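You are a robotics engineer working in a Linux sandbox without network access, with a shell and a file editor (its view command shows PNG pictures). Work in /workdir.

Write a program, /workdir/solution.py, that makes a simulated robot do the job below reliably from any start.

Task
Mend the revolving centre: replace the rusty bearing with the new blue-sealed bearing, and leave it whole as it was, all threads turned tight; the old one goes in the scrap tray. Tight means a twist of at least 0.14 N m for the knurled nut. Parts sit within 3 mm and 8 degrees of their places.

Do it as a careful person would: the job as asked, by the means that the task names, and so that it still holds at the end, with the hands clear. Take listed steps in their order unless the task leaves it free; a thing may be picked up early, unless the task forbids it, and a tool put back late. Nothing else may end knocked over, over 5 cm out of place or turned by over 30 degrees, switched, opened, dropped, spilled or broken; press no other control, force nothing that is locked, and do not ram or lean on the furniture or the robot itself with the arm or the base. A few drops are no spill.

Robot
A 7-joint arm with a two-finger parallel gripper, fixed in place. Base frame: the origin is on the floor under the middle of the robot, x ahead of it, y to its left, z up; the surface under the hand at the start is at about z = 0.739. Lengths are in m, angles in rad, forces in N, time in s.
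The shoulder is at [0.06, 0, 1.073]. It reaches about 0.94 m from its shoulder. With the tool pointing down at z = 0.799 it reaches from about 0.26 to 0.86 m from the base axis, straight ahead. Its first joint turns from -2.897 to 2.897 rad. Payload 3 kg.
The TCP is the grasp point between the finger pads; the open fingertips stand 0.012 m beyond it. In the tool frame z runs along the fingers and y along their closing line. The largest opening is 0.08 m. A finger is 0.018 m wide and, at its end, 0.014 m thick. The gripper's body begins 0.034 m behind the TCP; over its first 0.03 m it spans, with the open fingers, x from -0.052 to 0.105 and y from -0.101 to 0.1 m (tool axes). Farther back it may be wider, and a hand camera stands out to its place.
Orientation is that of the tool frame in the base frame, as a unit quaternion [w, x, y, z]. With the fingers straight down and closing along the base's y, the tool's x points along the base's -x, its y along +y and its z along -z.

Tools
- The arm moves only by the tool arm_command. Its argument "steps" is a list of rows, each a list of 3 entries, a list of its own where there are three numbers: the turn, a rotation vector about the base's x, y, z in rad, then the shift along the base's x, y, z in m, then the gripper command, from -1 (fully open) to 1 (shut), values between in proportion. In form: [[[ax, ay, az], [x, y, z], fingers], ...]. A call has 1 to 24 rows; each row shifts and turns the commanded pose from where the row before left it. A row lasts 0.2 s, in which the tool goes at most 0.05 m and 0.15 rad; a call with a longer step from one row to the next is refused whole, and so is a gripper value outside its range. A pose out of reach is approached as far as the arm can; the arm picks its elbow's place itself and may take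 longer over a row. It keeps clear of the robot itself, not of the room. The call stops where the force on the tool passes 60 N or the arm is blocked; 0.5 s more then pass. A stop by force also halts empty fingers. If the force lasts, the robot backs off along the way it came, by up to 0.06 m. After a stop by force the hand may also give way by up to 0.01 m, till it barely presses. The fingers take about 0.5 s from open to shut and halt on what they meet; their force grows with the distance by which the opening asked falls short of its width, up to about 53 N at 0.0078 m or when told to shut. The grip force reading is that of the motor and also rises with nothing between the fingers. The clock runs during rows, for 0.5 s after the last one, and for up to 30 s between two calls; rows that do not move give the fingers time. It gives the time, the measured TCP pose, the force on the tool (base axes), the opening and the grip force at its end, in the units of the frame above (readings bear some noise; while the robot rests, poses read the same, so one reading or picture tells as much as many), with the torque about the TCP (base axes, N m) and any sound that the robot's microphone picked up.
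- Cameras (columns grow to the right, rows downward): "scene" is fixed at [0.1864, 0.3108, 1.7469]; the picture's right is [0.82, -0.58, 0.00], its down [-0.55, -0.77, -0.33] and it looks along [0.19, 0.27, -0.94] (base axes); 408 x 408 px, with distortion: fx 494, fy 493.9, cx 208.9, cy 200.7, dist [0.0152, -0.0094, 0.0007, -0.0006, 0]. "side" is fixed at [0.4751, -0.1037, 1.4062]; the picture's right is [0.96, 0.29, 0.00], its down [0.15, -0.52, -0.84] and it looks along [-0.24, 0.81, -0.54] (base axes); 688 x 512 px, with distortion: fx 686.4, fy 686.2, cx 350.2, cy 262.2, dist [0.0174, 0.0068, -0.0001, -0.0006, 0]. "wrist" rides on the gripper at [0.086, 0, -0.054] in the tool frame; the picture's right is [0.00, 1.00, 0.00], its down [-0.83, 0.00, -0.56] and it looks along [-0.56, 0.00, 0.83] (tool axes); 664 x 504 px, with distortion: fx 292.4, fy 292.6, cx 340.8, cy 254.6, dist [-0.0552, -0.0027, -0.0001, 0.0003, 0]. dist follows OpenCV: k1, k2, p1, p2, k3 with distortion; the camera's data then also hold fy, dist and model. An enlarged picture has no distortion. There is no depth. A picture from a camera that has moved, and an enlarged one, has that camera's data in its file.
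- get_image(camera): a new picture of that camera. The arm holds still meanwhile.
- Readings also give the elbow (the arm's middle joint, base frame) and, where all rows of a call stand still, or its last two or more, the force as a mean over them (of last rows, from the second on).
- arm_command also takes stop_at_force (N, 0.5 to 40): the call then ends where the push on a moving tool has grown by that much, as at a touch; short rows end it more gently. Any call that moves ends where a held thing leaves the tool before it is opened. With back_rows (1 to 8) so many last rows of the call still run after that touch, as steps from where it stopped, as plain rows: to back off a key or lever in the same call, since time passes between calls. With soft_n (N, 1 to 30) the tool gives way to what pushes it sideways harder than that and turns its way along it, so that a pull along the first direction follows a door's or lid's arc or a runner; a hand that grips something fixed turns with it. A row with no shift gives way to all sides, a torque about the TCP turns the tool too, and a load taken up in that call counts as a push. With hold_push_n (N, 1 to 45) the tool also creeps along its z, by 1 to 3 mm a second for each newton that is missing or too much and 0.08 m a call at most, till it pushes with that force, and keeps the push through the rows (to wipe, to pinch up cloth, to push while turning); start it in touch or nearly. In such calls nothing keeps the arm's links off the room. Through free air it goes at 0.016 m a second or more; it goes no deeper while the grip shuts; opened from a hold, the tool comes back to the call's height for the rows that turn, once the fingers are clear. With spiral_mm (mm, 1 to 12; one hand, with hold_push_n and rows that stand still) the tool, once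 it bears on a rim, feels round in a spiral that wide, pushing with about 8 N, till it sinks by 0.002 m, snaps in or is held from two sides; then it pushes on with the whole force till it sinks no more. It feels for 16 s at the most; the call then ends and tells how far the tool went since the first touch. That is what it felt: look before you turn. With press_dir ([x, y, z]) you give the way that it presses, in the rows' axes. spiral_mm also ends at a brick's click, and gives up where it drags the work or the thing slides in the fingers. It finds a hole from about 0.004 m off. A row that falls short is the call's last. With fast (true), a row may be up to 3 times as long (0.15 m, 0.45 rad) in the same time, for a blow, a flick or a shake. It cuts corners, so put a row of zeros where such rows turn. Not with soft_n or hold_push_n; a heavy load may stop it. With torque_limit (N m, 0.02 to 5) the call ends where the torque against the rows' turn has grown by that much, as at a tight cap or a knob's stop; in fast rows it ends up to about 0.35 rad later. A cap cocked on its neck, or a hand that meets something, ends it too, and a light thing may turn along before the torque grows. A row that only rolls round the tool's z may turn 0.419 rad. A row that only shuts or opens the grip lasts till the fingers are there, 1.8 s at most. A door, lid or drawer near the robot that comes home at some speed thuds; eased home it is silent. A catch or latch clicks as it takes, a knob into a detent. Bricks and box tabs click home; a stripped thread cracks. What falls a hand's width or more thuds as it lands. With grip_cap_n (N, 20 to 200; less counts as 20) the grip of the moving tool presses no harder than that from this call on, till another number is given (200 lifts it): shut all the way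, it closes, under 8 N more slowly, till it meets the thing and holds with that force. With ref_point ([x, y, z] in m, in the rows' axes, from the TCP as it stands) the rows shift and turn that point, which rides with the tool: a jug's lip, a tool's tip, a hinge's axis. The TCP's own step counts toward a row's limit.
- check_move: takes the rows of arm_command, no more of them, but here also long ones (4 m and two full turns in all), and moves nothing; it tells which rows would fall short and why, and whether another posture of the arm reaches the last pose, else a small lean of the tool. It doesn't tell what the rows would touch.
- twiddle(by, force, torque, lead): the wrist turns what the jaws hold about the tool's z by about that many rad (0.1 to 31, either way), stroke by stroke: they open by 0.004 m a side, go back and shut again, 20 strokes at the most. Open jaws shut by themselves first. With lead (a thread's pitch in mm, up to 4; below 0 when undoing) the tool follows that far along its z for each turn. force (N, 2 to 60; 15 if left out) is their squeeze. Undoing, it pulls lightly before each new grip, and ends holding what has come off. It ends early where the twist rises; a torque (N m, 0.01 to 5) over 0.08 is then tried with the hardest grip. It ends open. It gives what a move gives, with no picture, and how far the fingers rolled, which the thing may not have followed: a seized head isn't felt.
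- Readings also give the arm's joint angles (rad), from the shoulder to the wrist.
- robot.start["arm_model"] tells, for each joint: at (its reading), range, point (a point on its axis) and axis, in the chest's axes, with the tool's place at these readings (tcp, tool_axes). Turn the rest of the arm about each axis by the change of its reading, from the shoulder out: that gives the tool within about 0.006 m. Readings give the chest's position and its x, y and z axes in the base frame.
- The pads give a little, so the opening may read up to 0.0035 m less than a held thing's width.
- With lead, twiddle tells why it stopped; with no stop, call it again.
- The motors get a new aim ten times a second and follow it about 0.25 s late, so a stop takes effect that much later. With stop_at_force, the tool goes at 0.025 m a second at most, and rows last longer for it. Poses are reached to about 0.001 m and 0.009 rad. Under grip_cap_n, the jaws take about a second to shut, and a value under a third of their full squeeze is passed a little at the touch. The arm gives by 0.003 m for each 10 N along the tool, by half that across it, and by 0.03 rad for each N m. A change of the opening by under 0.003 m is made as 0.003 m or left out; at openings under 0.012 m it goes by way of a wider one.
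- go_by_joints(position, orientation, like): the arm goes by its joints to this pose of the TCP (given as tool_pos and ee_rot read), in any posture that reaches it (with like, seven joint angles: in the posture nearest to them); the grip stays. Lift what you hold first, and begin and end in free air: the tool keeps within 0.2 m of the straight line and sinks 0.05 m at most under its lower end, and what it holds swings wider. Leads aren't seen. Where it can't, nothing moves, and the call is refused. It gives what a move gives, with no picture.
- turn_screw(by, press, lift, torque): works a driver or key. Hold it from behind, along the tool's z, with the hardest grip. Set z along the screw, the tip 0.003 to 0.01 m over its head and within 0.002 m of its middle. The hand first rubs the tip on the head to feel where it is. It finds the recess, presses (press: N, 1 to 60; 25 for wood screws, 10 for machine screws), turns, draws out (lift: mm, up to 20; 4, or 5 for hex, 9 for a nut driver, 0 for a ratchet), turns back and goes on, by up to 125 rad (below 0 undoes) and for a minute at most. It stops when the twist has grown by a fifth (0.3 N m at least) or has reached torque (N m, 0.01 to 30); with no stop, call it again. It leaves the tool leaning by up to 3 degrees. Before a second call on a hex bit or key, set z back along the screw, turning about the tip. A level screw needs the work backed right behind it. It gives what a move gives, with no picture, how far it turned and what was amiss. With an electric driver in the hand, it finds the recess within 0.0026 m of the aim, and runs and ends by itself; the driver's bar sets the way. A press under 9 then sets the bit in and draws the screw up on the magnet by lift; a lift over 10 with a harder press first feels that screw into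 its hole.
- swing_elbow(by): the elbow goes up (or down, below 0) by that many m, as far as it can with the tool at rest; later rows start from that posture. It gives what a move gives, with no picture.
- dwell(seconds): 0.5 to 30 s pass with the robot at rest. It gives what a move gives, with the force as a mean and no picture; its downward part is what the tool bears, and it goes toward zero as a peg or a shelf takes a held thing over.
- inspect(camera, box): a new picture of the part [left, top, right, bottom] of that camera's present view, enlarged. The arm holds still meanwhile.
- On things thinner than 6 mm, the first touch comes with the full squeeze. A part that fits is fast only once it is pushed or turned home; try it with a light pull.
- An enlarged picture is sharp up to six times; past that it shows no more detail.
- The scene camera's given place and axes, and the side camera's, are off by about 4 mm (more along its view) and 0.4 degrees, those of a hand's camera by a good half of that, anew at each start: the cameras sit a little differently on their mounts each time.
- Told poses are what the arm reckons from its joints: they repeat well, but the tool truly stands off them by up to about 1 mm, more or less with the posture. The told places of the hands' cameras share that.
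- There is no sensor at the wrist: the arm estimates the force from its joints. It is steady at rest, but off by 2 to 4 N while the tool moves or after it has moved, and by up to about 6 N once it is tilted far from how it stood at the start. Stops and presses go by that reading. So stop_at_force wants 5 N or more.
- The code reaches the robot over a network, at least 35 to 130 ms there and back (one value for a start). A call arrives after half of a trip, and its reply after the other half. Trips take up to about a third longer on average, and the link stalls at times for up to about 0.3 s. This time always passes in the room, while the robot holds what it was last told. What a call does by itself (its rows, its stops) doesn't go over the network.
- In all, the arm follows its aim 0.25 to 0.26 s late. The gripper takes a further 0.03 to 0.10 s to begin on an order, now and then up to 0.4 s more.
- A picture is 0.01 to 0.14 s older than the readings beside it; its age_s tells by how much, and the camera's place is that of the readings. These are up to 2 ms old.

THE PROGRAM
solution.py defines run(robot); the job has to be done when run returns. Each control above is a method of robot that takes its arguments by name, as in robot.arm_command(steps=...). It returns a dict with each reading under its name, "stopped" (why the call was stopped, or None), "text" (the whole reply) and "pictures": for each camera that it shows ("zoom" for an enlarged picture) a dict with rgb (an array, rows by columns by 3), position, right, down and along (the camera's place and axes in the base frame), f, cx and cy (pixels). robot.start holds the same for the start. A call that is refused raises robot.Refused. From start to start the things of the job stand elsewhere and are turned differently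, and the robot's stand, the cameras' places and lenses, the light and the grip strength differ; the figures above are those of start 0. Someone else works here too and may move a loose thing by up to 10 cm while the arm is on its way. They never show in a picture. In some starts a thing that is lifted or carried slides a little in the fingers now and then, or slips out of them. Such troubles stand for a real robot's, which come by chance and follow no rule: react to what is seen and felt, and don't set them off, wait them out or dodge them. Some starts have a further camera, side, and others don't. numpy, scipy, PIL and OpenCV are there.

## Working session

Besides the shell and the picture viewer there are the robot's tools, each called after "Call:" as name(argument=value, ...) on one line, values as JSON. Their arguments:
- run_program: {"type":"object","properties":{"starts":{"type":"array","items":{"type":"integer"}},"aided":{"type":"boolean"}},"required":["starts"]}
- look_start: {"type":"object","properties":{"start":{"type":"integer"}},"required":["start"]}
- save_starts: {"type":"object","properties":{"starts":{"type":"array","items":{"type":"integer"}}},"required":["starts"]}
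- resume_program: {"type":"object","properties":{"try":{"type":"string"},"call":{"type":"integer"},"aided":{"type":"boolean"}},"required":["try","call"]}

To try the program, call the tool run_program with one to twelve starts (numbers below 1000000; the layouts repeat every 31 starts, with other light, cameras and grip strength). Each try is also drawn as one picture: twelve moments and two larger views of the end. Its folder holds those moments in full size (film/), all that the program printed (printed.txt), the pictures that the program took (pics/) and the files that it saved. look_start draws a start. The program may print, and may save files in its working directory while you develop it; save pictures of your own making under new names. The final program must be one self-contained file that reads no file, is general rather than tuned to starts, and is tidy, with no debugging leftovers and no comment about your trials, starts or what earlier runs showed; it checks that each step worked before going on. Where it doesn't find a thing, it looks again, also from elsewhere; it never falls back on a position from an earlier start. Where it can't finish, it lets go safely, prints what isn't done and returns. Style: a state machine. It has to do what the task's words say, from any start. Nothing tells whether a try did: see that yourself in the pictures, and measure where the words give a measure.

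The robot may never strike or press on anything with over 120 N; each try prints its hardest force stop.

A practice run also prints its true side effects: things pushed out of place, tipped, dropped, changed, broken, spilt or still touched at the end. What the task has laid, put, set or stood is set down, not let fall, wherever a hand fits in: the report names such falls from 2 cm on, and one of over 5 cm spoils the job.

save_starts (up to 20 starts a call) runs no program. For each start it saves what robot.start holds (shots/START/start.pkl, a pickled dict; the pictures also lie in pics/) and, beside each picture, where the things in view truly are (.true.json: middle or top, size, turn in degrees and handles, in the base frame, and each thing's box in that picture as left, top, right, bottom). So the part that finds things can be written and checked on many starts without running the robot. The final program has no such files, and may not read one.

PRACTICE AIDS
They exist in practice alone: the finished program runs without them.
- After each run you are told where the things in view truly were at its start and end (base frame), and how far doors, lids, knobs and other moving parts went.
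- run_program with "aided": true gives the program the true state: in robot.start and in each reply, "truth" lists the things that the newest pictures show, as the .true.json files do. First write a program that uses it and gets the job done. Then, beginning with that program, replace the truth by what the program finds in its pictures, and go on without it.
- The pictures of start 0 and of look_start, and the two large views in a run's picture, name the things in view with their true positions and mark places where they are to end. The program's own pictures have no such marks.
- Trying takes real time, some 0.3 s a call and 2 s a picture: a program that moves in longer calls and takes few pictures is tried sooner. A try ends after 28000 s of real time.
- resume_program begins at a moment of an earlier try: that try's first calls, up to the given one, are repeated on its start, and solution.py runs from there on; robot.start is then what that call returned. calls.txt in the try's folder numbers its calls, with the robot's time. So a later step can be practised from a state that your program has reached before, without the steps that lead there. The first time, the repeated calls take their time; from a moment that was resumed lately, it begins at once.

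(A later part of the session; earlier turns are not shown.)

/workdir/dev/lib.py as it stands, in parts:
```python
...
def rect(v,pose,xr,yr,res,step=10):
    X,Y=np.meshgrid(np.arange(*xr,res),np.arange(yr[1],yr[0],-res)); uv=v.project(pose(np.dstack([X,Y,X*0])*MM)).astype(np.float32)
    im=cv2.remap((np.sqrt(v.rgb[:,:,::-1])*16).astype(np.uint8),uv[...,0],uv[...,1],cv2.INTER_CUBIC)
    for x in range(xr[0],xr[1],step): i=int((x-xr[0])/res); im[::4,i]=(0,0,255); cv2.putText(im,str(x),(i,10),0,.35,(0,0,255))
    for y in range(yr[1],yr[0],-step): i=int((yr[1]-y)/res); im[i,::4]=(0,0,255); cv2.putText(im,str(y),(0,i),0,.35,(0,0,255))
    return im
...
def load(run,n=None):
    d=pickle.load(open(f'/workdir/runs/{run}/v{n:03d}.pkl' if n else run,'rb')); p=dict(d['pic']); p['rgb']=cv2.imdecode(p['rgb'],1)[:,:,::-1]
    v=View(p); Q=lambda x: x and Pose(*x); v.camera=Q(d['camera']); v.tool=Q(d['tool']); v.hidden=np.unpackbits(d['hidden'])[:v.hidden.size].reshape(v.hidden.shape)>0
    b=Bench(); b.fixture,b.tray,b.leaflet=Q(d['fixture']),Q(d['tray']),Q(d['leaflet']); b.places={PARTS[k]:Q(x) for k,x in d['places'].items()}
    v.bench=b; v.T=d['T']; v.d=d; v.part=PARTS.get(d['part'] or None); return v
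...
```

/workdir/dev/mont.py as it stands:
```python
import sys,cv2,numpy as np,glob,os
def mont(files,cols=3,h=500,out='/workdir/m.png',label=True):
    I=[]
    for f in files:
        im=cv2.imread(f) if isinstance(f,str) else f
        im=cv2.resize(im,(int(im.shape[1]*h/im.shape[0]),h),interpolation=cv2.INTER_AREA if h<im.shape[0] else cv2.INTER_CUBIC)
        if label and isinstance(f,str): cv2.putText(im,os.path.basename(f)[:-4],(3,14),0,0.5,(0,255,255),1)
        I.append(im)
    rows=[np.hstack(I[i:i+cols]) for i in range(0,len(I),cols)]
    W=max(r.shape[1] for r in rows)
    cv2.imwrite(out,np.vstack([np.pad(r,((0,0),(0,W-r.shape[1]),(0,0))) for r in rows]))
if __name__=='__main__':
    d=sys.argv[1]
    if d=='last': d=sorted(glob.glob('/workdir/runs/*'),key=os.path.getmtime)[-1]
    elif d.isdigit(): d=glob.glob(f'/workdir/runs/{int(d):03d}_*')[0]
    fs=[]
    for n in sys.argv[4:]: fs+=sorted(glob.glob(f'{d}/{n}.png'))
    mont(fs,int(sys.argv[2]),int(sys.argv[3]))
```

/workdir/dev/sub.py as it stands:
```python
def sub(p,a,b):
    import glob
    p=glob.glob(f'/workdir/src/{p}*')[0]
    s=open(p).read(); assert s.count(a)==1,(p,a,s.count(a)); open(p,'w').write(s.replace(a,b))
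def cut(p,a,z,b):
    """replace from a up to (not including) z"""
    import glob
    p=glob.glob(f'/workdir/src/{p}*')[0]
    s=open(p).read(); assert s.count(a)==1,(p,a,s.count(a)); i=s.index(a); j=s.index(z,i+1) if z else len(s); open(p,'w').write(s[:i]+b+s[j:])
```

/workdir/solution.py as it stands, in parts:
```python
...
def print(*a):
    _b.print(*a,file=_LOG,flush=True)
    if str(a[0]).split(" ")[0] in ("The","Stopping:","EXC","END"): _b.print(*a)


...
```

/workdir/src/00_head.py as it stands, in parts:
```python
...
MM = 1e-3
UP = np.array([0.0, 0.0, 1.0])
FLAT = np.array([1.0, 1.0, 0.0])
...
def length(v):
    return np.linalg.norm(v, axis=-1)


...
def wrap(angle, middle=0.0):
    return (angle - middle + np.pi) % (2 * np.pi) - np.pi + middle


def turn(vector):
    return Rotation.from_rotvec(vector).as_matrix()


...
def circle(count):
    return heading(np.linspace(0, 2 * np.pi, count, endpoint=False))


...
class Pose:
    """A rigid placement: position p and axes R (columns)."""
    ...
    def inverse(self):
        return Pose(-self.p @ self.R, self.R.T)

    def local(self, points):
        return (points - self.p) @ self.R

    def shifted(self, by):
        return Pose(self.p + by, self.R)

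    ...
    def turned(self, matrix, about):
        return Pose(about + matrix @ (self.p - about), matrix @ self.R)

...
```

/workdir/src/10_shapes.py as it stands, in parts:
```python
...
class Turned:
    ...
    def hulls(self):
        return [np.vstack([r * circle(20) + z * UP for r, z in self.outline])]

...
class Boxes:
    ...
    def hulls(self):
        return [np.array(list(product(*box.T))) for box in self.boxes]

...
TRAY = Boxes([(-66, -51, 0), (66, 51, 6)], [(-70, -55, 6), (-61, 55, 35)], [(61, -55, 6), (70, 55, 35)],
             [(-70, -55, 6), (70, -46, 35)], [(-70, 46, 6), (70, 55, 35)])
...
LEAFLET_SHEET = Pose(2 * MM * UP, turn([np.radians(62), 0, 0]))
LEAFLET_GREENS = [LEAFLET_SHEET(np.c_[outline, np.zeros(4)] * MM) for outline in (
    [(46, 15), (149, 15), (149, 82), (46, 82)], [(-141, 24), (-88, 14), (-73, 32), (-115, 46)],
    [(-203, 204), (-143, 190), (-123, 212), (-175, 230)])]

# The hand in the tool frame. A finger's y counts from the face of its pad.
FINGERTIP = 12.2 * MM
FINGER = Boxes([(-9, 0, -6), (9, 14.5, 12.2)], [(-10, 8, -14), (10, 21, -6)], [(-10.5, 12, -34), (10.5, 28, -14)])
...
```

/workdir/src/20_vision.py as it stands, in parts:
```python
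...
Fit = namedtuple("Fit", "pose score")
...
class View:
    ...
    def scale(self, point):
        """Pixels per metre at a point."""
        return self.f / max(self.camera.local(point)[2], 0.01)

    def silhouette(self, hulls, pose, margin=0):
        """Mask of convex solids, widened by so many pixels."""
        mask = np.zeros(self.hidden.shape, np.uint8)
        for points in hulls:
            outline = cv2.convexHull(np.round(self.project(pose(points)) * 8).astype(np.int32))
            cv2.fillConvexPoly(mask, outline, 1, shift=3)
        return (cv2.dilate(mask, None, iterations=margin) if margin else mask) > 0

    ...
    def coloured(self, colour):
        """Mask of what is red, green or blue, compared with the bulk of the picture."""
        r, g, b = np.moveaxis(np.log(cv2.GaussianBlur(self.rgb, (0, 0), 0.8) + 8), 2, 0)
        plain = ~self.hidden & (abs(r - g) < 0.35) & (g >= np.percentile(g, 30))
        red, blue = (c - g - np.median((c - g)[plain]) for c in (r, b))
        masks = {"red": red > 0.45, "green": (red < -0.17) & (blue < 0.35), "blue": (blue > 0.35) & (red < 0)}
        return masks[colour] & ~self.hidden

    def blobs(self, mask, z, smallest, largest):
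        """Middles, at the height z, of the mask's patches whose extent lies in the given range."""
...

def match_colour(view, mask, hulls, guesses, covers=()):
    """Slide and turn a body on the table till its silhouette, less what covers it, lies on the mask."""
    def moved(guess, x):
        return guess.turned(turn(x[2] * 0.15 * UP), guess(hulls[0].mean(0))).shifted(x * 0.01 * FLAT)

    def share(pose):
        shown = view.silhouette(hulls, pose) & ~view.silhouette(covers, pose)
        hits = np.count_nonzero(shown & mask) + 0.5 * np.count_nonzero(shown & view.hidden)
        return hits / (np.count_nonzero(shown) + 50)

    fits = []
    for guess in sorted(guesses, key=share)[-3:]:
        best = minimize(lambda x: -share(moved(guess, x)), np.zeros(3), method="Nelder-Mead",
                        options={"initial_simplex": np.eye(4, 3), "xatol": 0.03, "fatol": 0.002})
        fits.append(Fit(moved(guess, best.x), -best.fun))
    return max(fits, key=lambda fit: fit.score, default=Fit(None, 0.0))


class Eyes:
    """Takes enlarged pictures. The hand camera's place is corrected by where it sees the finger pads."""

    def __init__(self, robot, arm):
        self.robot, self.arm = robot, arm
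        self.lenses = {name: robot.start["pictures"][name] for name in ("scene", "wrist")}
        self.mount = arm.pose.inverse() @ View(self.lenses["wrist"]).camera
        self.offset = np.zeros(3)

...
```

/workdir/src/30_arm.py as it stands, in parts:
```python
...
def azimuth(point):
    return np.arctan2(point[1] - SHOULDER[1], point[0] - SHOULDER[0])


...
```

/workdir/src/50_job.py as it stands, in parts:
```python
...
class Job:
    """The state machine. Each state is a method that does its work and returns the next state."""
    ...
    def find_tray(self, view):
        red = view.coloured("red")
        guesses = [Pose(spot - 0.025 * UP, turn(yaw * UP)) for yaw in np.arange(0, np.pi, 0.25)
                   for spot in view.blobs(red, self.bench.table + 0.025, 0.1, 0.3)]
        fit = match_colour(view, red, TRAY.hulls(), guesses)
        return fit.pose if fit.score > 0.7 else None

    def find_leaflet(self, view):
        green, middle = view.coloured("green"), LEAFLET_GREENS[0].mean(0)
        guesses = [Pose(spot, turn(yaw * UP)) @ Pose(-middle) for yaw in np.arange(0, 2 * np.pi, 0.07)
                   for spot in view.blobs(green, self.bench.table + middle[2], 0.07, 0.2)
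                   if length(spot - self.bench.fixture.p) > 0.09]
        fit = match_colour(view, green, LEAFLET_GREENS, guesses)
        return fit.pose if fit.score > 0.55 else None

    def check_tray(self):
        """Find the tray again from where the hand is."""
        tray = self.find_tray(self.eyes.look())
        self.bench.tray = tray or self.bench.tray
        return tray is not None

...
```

View /workdir/m.png

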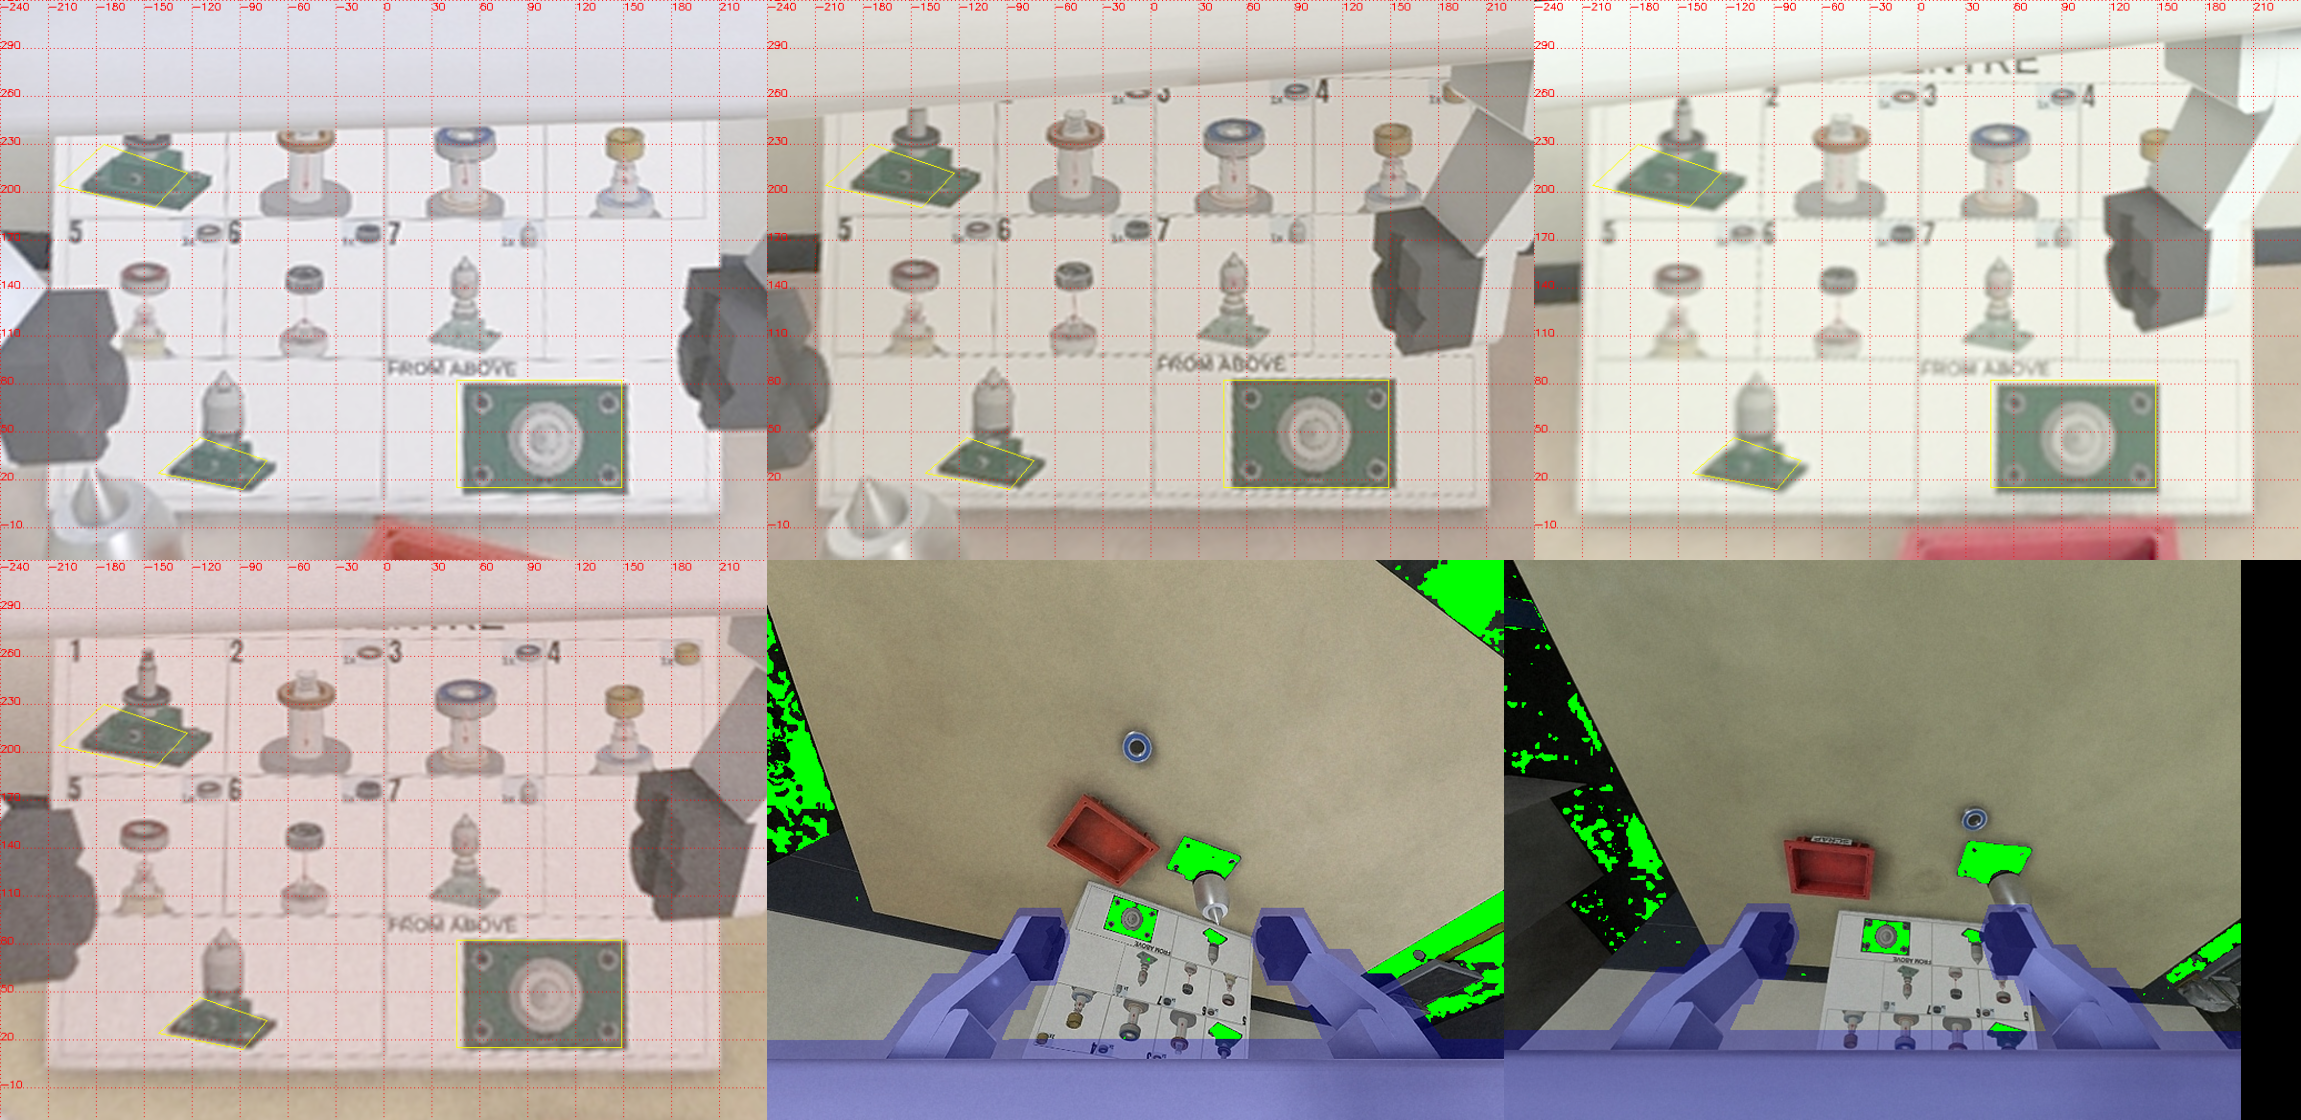

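```bash
cd /workdir && python3 - <<'E'
import sys; sys.path.insert(0,'dev')
from sub import *
cut('10','LEAFLET_GREENS =','\n# The hand in','''LEAFLET_GREENS = [LEAFLET_SHEET(np.c_[outline, np.zeros(4)] * MM) for outline in (
    [(49, 14), (151, 14), (151, 81), (49, 81)], [(-137, 24), (-85, 13), (-67, 31), (-115, 43)],
    [(-189, 203), (-128, 189), (-108, 211), (-162, 227)])]
LEAFLET_DISC = LEAFLET_SHEET(([100, 47.5, 0] + 23.5 * circle(16)) * MM)
''')
cut('20','def match_colour','class Eyes','''def match_colour(view, mask, hulls, guesses, covers=()):
    """Slide and turn a body on the table till its silhouette, less what covers it, lies on the mask."""
    def moved(guess, x):
        return guess.turned(turn(x[2] * 0.15 * UP), guess(hulls[0].mean(0))).shifted(x * 0.01 * FLAT)

    def overlap(pose):
        shown = view.silhouette(hulls, pose) & ~view.silhouette(covers, pose)
        near = mask & view.silhouette(hulls, pose, int(0.012 * view.scale(pose.p)) + 1)
        whole = max(np.count_nonzero(shown & ~view.hidden | near), 0.4 * np.count_nonzero(shown), 200)
        return np.count_nonzero(shown & mask) / whole

    fits = []
    for guess in sorted(guesses, key=overlap)[-3:]:
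        best = minimize(lambda x: -overlap(moved(guess, x)), np.zeros(3), method="Nelder-Mead",
                        options={"initial_simplex": np.eye(4, 3), "xatol": 0.03, "fatol": 0.002})
        fits.append(Fit(moved(guess, best.x), -best.fun))
    return max(fits, key=lambda fit: fit.score, default=Fit(None, 0.0))


''')
sub('20','''        return (cv2.dilate(mask, None, iterations=margin) if margin else mask) > 0''','''        return cv2.dilate(mask, np.ones((2 * margin + 1,) * 2, np.uint8)) > 0''')
cut('50','    def find_leaflet','    def check_tray','''    def find_leaflet(self, view):
        """The leaflet, which faces the robot more or less, is known by its green drawings."""
        green, middle = view.coloured("green"), LEAFLET_GREENS[0].mean(0)
        guesses = [Pose(spot, turn((azimuth(spot) - yaw) * UP)) @ Pose(-middle) for yaw in np.arange(0.3, 2.8, 0.07)
                   for spot in view.blobs(green, self.bench.table + middle[2], 0.07, 0.2)
                   if 0.09 < length(spot - self.bench.fixture.p) < 0.6]
        fit = match_colour(view, green, LEAFLET_GREENS, guesses, [LEAFLET_DISC])
        return fit.pose if fit.score > 0.5 else None

''')
E
cat > /tmp/c.py <<'E'
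import sys; sys.path.insert(0,'dev')
import lib
from lib import *
_m=lib.match_colour; last=[]
def mc(*a): f=_m(*a); last.append(f); return f
lib.match_colour=mc
yaw=lambda p: np.degrees(np.arctan2(p.R[1,0],p.R[0,0]))
def one(r):
    out=[]
    fs=sorted(glob.glob(r+'/v*.pkl'))
    if len(fs)<8: return out
    F=load(fs[7]).bench.fixture
    for f in fs:
        if not pickle.load(open(f,'rb'))['wide']: continue
        v=load(f); j=Job.__new__(Job); j.bench=v.bench; j.bench.fixture=F; t=v.T['scrap tray']; t0=time.process_time()
        j.find_tray(v); a=last[-1]; s=f'{r[5:]} {f[-8:-4]} {v.d["cam"]} h{(v.camera.p[2]-F.p[2]):.2f} tray {a.score:.2f}'
        if a.pose: s+=f' {((a.pose.p[:2]-t["centre"][:2])*1e3).round()} {np.degrees(wrap(2*np.radians(yaw(a.pose)-t["yaw"]))/2):.0f}'
        if v.camera.p[2]>1:
            j.find_leaflet(v); a=last[-1]; t=v.T.get('centre leaflet'); s+=f' | leaf {a.score:.2f}'
            H=Pose(F.p,turn(UP*np.radians(load(fs[1]).T['centre head']['yaw'])))
            if a.pose: s+=f' {(H.local(a.pose.p)[:2]*1e3).round()} {yaw(H.inverse()@a.pose):.0f}'
            if a.pose and t: s+=f' err {((a.pose([0,.0965,0])[:2]-t["centre"][:2])*1e3).round()} {yaw(a.pose)-t["yaw"]:.0f}'
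        out.append(s+' %.1fs'%(time.process_time()-t0))
    return out
from multiprocessing import Pool
cv2.setNumThreads(1)
for o in Pool(8).map(one,sorted(glob.glob('runs/02[12]*'))): print('\n'.join(o))
E
nproc; OMP_NUM_THREADS=1 python3 /tmp/c.py
```

```text
2
021_start1 v002 wrist h0.37 tray 0.94 [2. 1.] -1 | leaf 0.81 [ 97. 123.] 4 err [ 0. -1.] -0 0.2s
021_start1 v005 wrist h0.37 tray 0.94 [ 3. -3.] 1 | leaf 0.76 [ 97. 123.] 4 err [ 1. -1.] -0 0.2s
021_start1 v024 wrist h0.12 tray 0.85 [-4. -4.] -0 0.2s
021_start1 v027 wrist h0.15 tray 0.78 [-22.   3.] 90 0.2s
021_start1 v048 wrist h0.37 tray 0.87 [ 3. -1.] -1 | leaf 0.81 [ 99. 123.] 4 err [ 1. -2.] -0 0.3s
021_start10 v002 wrist h0.38 tray 0.95 [ 2. -2.] 0 | leaf 0.79 [-16. 143.] -4 0.2s
021_start10 v006 wrist h0.38 tray 0.93 [ 3. -4.] -1 | leaf 0.46 [  61. -480.] 152 0.3s
021_start10 v037 wrist h0.11 tray 0.87 [-1. -5.] 0 0.2s
021_start10 v040 wrist h0.14 tray 0.88 [-2. -5.] 0 0.2s
021_start10 v046 wrist h0.38 tray 0.89 [ 2. -3.] -0 | leaf 0.78 [-15. 143.] -5 err [-1. -5.] -1 0.3s
021_start12 v002 wrist h0.38 tray 0.90 [ 1. -0.] 2 | leaf 0.69 [ 82. 174.] -2 0.3s
021_start12 v006 wrist h0.38 tray 0.91 [ 2. -1.] 0 | leaf 0.49 [-141. -505.] 142 0.3s
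021_start12 v025 wrist h0.11 tray 0.88 [ 3. -4.] -0 0.3s
021_start12 v028 wrist h0.14 tray 0.88 [-4.  3.] -0 0.2s
021_start14 v002 wrist h0.36 tray 0.94 [2. 2.] 1 | leaf 0.71 [-20. 198.] 2 0.3s
021_start14 v005 wrist h0.36 tray 0.94 [5. 2.] 0 | leaf 0.78 [-19. 202.] 2 0.2s
021_start14 v024 wrist h0.11 tray 0.87 [ 1. -4.] 0 0.2s
021_start14 v027 wrist h0.14 tray 0.87 [-3.  5.] 0 0.2s
021_start4 v002 wrist h0.36 tray 0.92 [ 7. -2.] 1 | leaf 0.88 [-63. 124.] -21 0.3s
021_start4 v005 wrist h0.36 tray 0.90 [ 9. -2.] -0 | leaf 0.00 0.2s
021_start4 v026 wrist h0.12 tray 0.84 [ 4. -4.] 0 0.2s
021_start4 v029 wrist h0.14 tray 0.87 [ 4. -4.] -0 0.2s
021_start4 v031 wrist h0.36 tray 0.87 [ 6. -1.] 1 | leaf 0.87 [-62. 123.] -21 err [ 5. -1.] -1 0.3s
021_start4 v039 wrist h0.36 tray 0.85 [ 9. -2.] 0 | leaf 0.00 0.2s
021_start4 v047 scene h1.11 tray 0.90 [ 1. 15.] -0 | leaf 0.77 [-79. 129.] -21 err [-0. 16.] -1 0.2s
021_start7 v002 wrist h0.37 tray 0.92 [-5. -3.] -0 | leaf 0.61 [-63. 169.] -8 0.2s
021_start7 v005 wrist h0.37 tray 0.94 [ 1. -5.] -0 | leaf 0.28 [43. 71.] 68 0.2s
021_start7 v042 wrist h0.11 tray 0.85 [-5. -0.] -0 0.2s
021_start7 v045 wrist h0.14 tray 0.89 [-5. -2.] -0 0.2s
022_start0 v002 wrist h0.37 tray 0.93 [-1.  1.] 1 | leaf 0.63 [-41. 174.] -3 0.2s
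022_start0 v005 wrist h0.37 tray 0.95 [4. 1.] 0 | leaf 0.39 [-162. -498.] 155 0.3s
022_start0 v009 wrist h0.37 tray 0.93 [ 0. -0.] 1 | leaf 0.59 [-41. 174.] -2 err [3. 1.] -0 0.2s
022_start0 v017 wrist h0.37 tray 0.95 [4. 1.] 1 | leaf 0.25 [88. 94.] 78 err [-102. -116.] 80 0.3s
022_start0 v022 scene h1.01 tray 0.94 [-4. -2.] 0 | leaf 0.57 [-42. 166.] -3 err [-3. -2.] -1 0.2s
022_start0 v045 wrist h0.12 tray 0.84 [-1. -6.] 1 0.2s
022_start0 v048 wrist h0.15 tray 0.88 [ 2. -3.] 0 0.2s
022_start11 v002 wrist h0.36 tray 0.94 [ 2. -0.] 1 | leaf 0.84 [-98. 129.] -7 0.3s
022_start11 v005 wrist h0.36 tray 0.92 [0. 1.] 1 | leaf 0.73 [-95. 127.] -5 0.3s
022_start11 v009 wrist h0.37 tray 0.95 [3. 0.] 0 | leaf 0.84 [-98. 127.] -6 err [1. 1.] -1 0.3s
022_start11 v030 wrist h0.11 tray 0.87 [ 2. -4.] 0 0.2s
022_start11 v033 wrist h0.14 tray 0.88 [-3.  4.] 0 0.3s

022_start16 v002 wrist h0.36 tray 0.94 [ 2. -1.] 0 | leaf 0.58 [128. 158.] 3 err [ 3. -3.] -1 0.3s
022_start16 v015 wrist h0.36 tray 0.93 [-1. -1.] -0 | leaf 0.58 [129. 155.] 4 err [-1. -2.] -0 0.2s
022_start16 v034 wrist h0.11 tray 0.87 [-3. -2.] -0 0.2s
022_start16 v037 wrist h0.14 tray 0.88 [-0.  1.] -1 0.2s
022_start16 v040 wrist h0.36 tray 0.90 [ 1. -1.] -0 | leaf 0.57 [129. 158.] 4 err [ 2. -2.] -0 0.3s
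022_start16 v047 wrist h0.36 tray 0.87 [-0. -1.] 1 | leaf 0.60 [129. 153.] 3 err [-2. -2.] -1 0.3s
022_start16 v052 scene h1.03 tray 0.90 [5. 6.] -0 | leaf 0.45 [ 150. -515.] 139 err [-814.  208.] 135 0.2s
022_start16 v059 wrist h0.36 tray 0.85 [ 1. -3.] 0 | leaf 0.45 [ 189. -445.] 157 err [-774.  134.] 153 0.3s
022_start16 v064 wrist h0.36 tray 0.84 [4. 7.] 0 | leaf 0.65 [125. 156.] 3 err [1. 1.] -1 0.2s
022_start2 v002 wrist h0.37 tray 0.94 [ 2. -3.] 1 | leaf 0.78 [-48. 142.] -7 0.3s
022_start2 v004 wrist h0.37 tray 0.92 [ 4. -4.] 2 | leaf 0.00 0.1s
022_start2 v023 wrist h0.11 tray 0.87 [ 1. -6.] 0 0.2s
022_start2 v026 wrist h0.14 tray 0.88 [-4.  2.] 0 0.2s
022_start2 v027 wrist h0.37 tray 0.90 [ 3. -3.] 1 | leaf 0.77 [-48. 144.] -7 err [ 0. -5.] -0 0.3s
022_start22 v002 wrist h0.37 tray 0.93 [ 2. -1.] 1 | leaf 0.81 [101. 141.] -7 err [-1. -0.] -1 0.3s
022_start22 v005 wrist h0.37 tray 0.90 [ 1. -0.] 1 | leaf 0.82 [101. 139.] -6 err [-3.  0.] -0 0.2s
022_start22 v009 wrist h0.37 tray 0.93 [ 2. -1.] -0 | leaf 0.81 [102. 140.] -6 err [-1. -1.] -0 0.3s
022_start26 v002 wrist h0.38 tray 0.91 [3. 1.] 0 | leaf 0.61 [127. 169.] 9 0.3s
022_start26 v005 wrist h0.37 tray 0.91 [7. 1.] 0 | leaf 0.49 [651. 155.] -114 0.3s
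022_start26 v024 wrist h0.11 tray 0.90 [ 2. -6.] -0 0.3s
022_start26 v027 wrist h0.14 tray 0.88 [ 3. -3.] -0 0.2s
022_start26 v029 wrist h0.37 tray 0.88 [6. 2.] 1 | leaf 0.64 [128. 170.] 9 err [ 4. -0.] 0 0.3s
022_start26 v034 wrist h0.37 tray 0.87 [8. 1.] 0 | leaf 0.63 [127. 169.] 10 err [2. 0.] 1 0.3s
022_start3 v002 wrist h0.37 tray 0.90 [-2.  4.] -0 | leaf 0.78 [-58. 172.] -10 err [ 1. -1.] -0 0.3s
022_start3 v005 wrist h0.37 tray 0.93 [-3. -3.] 1 | leaf 0.82 [-58. 175.] -10 err [ 2. -4.] -0 0.3s
022_start3 v024 wrist h0.11 tray 0.82 [ 2. -4.] 0 0.2s
022_start3 v027 wrist h0.14 tray 0.88 [1. 5.] 0 0.2s
022_start5 v002 wrist h0.37 tray 0.91 [ 5. -1.] 2 | leaf 0.66 [-91. 106.] -6 0.3s
022_start5 v006 wrist h0.37 tray 0.89 [ 5. -1.] -0 | leaf 0.57 [  98. -426.] 175 0.3s
022_start5 v025 wrist h0.11 tray 0.85 [ 4. -3.] 0 0.2s
022_start5 v028 wrist h0.14 tray 0.88 [ 3. -3.] -0 0.2s
022_start6 v002 wrist h0.38 tray 0.94 [-3.  3.] -1 | leaf 0.67 [ -8. 204.] -3 0.3s
022_start6 v005 wrist h0.38 tray 0.97 [1. 1.] -1 | leaf 0.55 [ -47. -559.] 62 0.3s
022_start6 v024 wrist h0.12 tray 0.85 [ 1. -7.] -0 0.2s
022_start6 v027 wrist h0.15 tray 0.76 [-18. -11.] 90 0.2s
022_start8 v002 wrist h0.38 tray 0.94 [3. 1.] 0 | leaf 0.79 [-96. 164.] -11 0.2s
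022_start8 v005 wrist h0.38 tray 0.91 [3. 0.] 1 | leaf 0.74 [-95. 162.] -11 0.3s
022_start8 v024 wrist h0.12 tray 0.86 [ 4. -2.] -0 0.2s
022_start8 v027 wrist h0.14 tray 0.88 [-4.  2.] -1 0.2s
022_start9 v002 wrist h0.37 tray 0.95 [ 3. -3.] 0 | leaf 0.84 [ 90. 108.] -3 err [3. 0.] -0 0.3s
022_start9 v005 wrist h0.37 tray 0.94 [ 5. -5.] -2 | leaf 0.81 [ 92. 108.] -3 err [ 3. -1.] 0 0.3s
022_start9 v024 wrist h0.12 tray 0.86 [-4.  1.] -0 0.3s
022_start9 v027 wrist h0.15 tray 0.88 [-4.  1.] -0 0.2s
```

```bash
cd /workdir && cat > /tmp/t.py <<'E'
import sys; sys.path.insert(0,'dev')
from lib import *
I=[]
for r,n in (('021_start1',27),('022_start6',27),('022_start8',27),('022_start8',24)):
    v=load(r,n); t=v.T['scrap tray']; print(t); p=Pose([*t['centre'][:2],v.bench.table],turn(UP*np.radians(t['yaw'])))
    im=(np.sqrt(v.rgb[:,:,::-1])*16).astype(np.uint8).copy(); 
    for m,c in ((v.silhouette(TRAY.hulls(),p),(0,255,255)),(v.coloured('red'),(255,0,0))): cv2.drawContours(im,cv2.findContours(m.astype(np.uint8),1,2)[0],-1,c)
    I.append(im)
    if n==27 and r!='022_start6': I.append(rect(v,p.shifted(.035*UP),(-80,80),(-70,70),.25))
mont(I,3,600)
E
python3 /tmp/t.py
```

```text
{'name': 'scrap tray', 'centre': [0.588, 0.463, 0.761], 'size': [0.134, 0.104, 0.035], 'yaw': 20.0, 'tilt': 0, 'foot_top_z': [0.744, 0.779], 'at': 242.2}
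{'name': 'scrap tray', 'centre': [0.309, 0.554, 0.756], 'size': [0.134, 0.104, 0.035], 'yaw': -118.0, 'tilt': 0, 'foot_top_z': [0.739, 0.774], 'at': 244.4}
{'name': 'scrap tray', 'centre': [0.609, 0.551, 0.751], 'size': [0.134, 0.104, 0.035], 'yaw': -32.0, 'tilt': 0, 'foot_top_z': [0.733, 0.768], 'at': 217.7}
{'name': 'scrap tray', 'centre': [0.609, 0.55, 0.751], 'size': [0.134, 0.104, 0.035], 'yaw': -32.0, 'tilt': 0, 'foot_top_z': [0.733, 0.768], 'at': 208.9}
```

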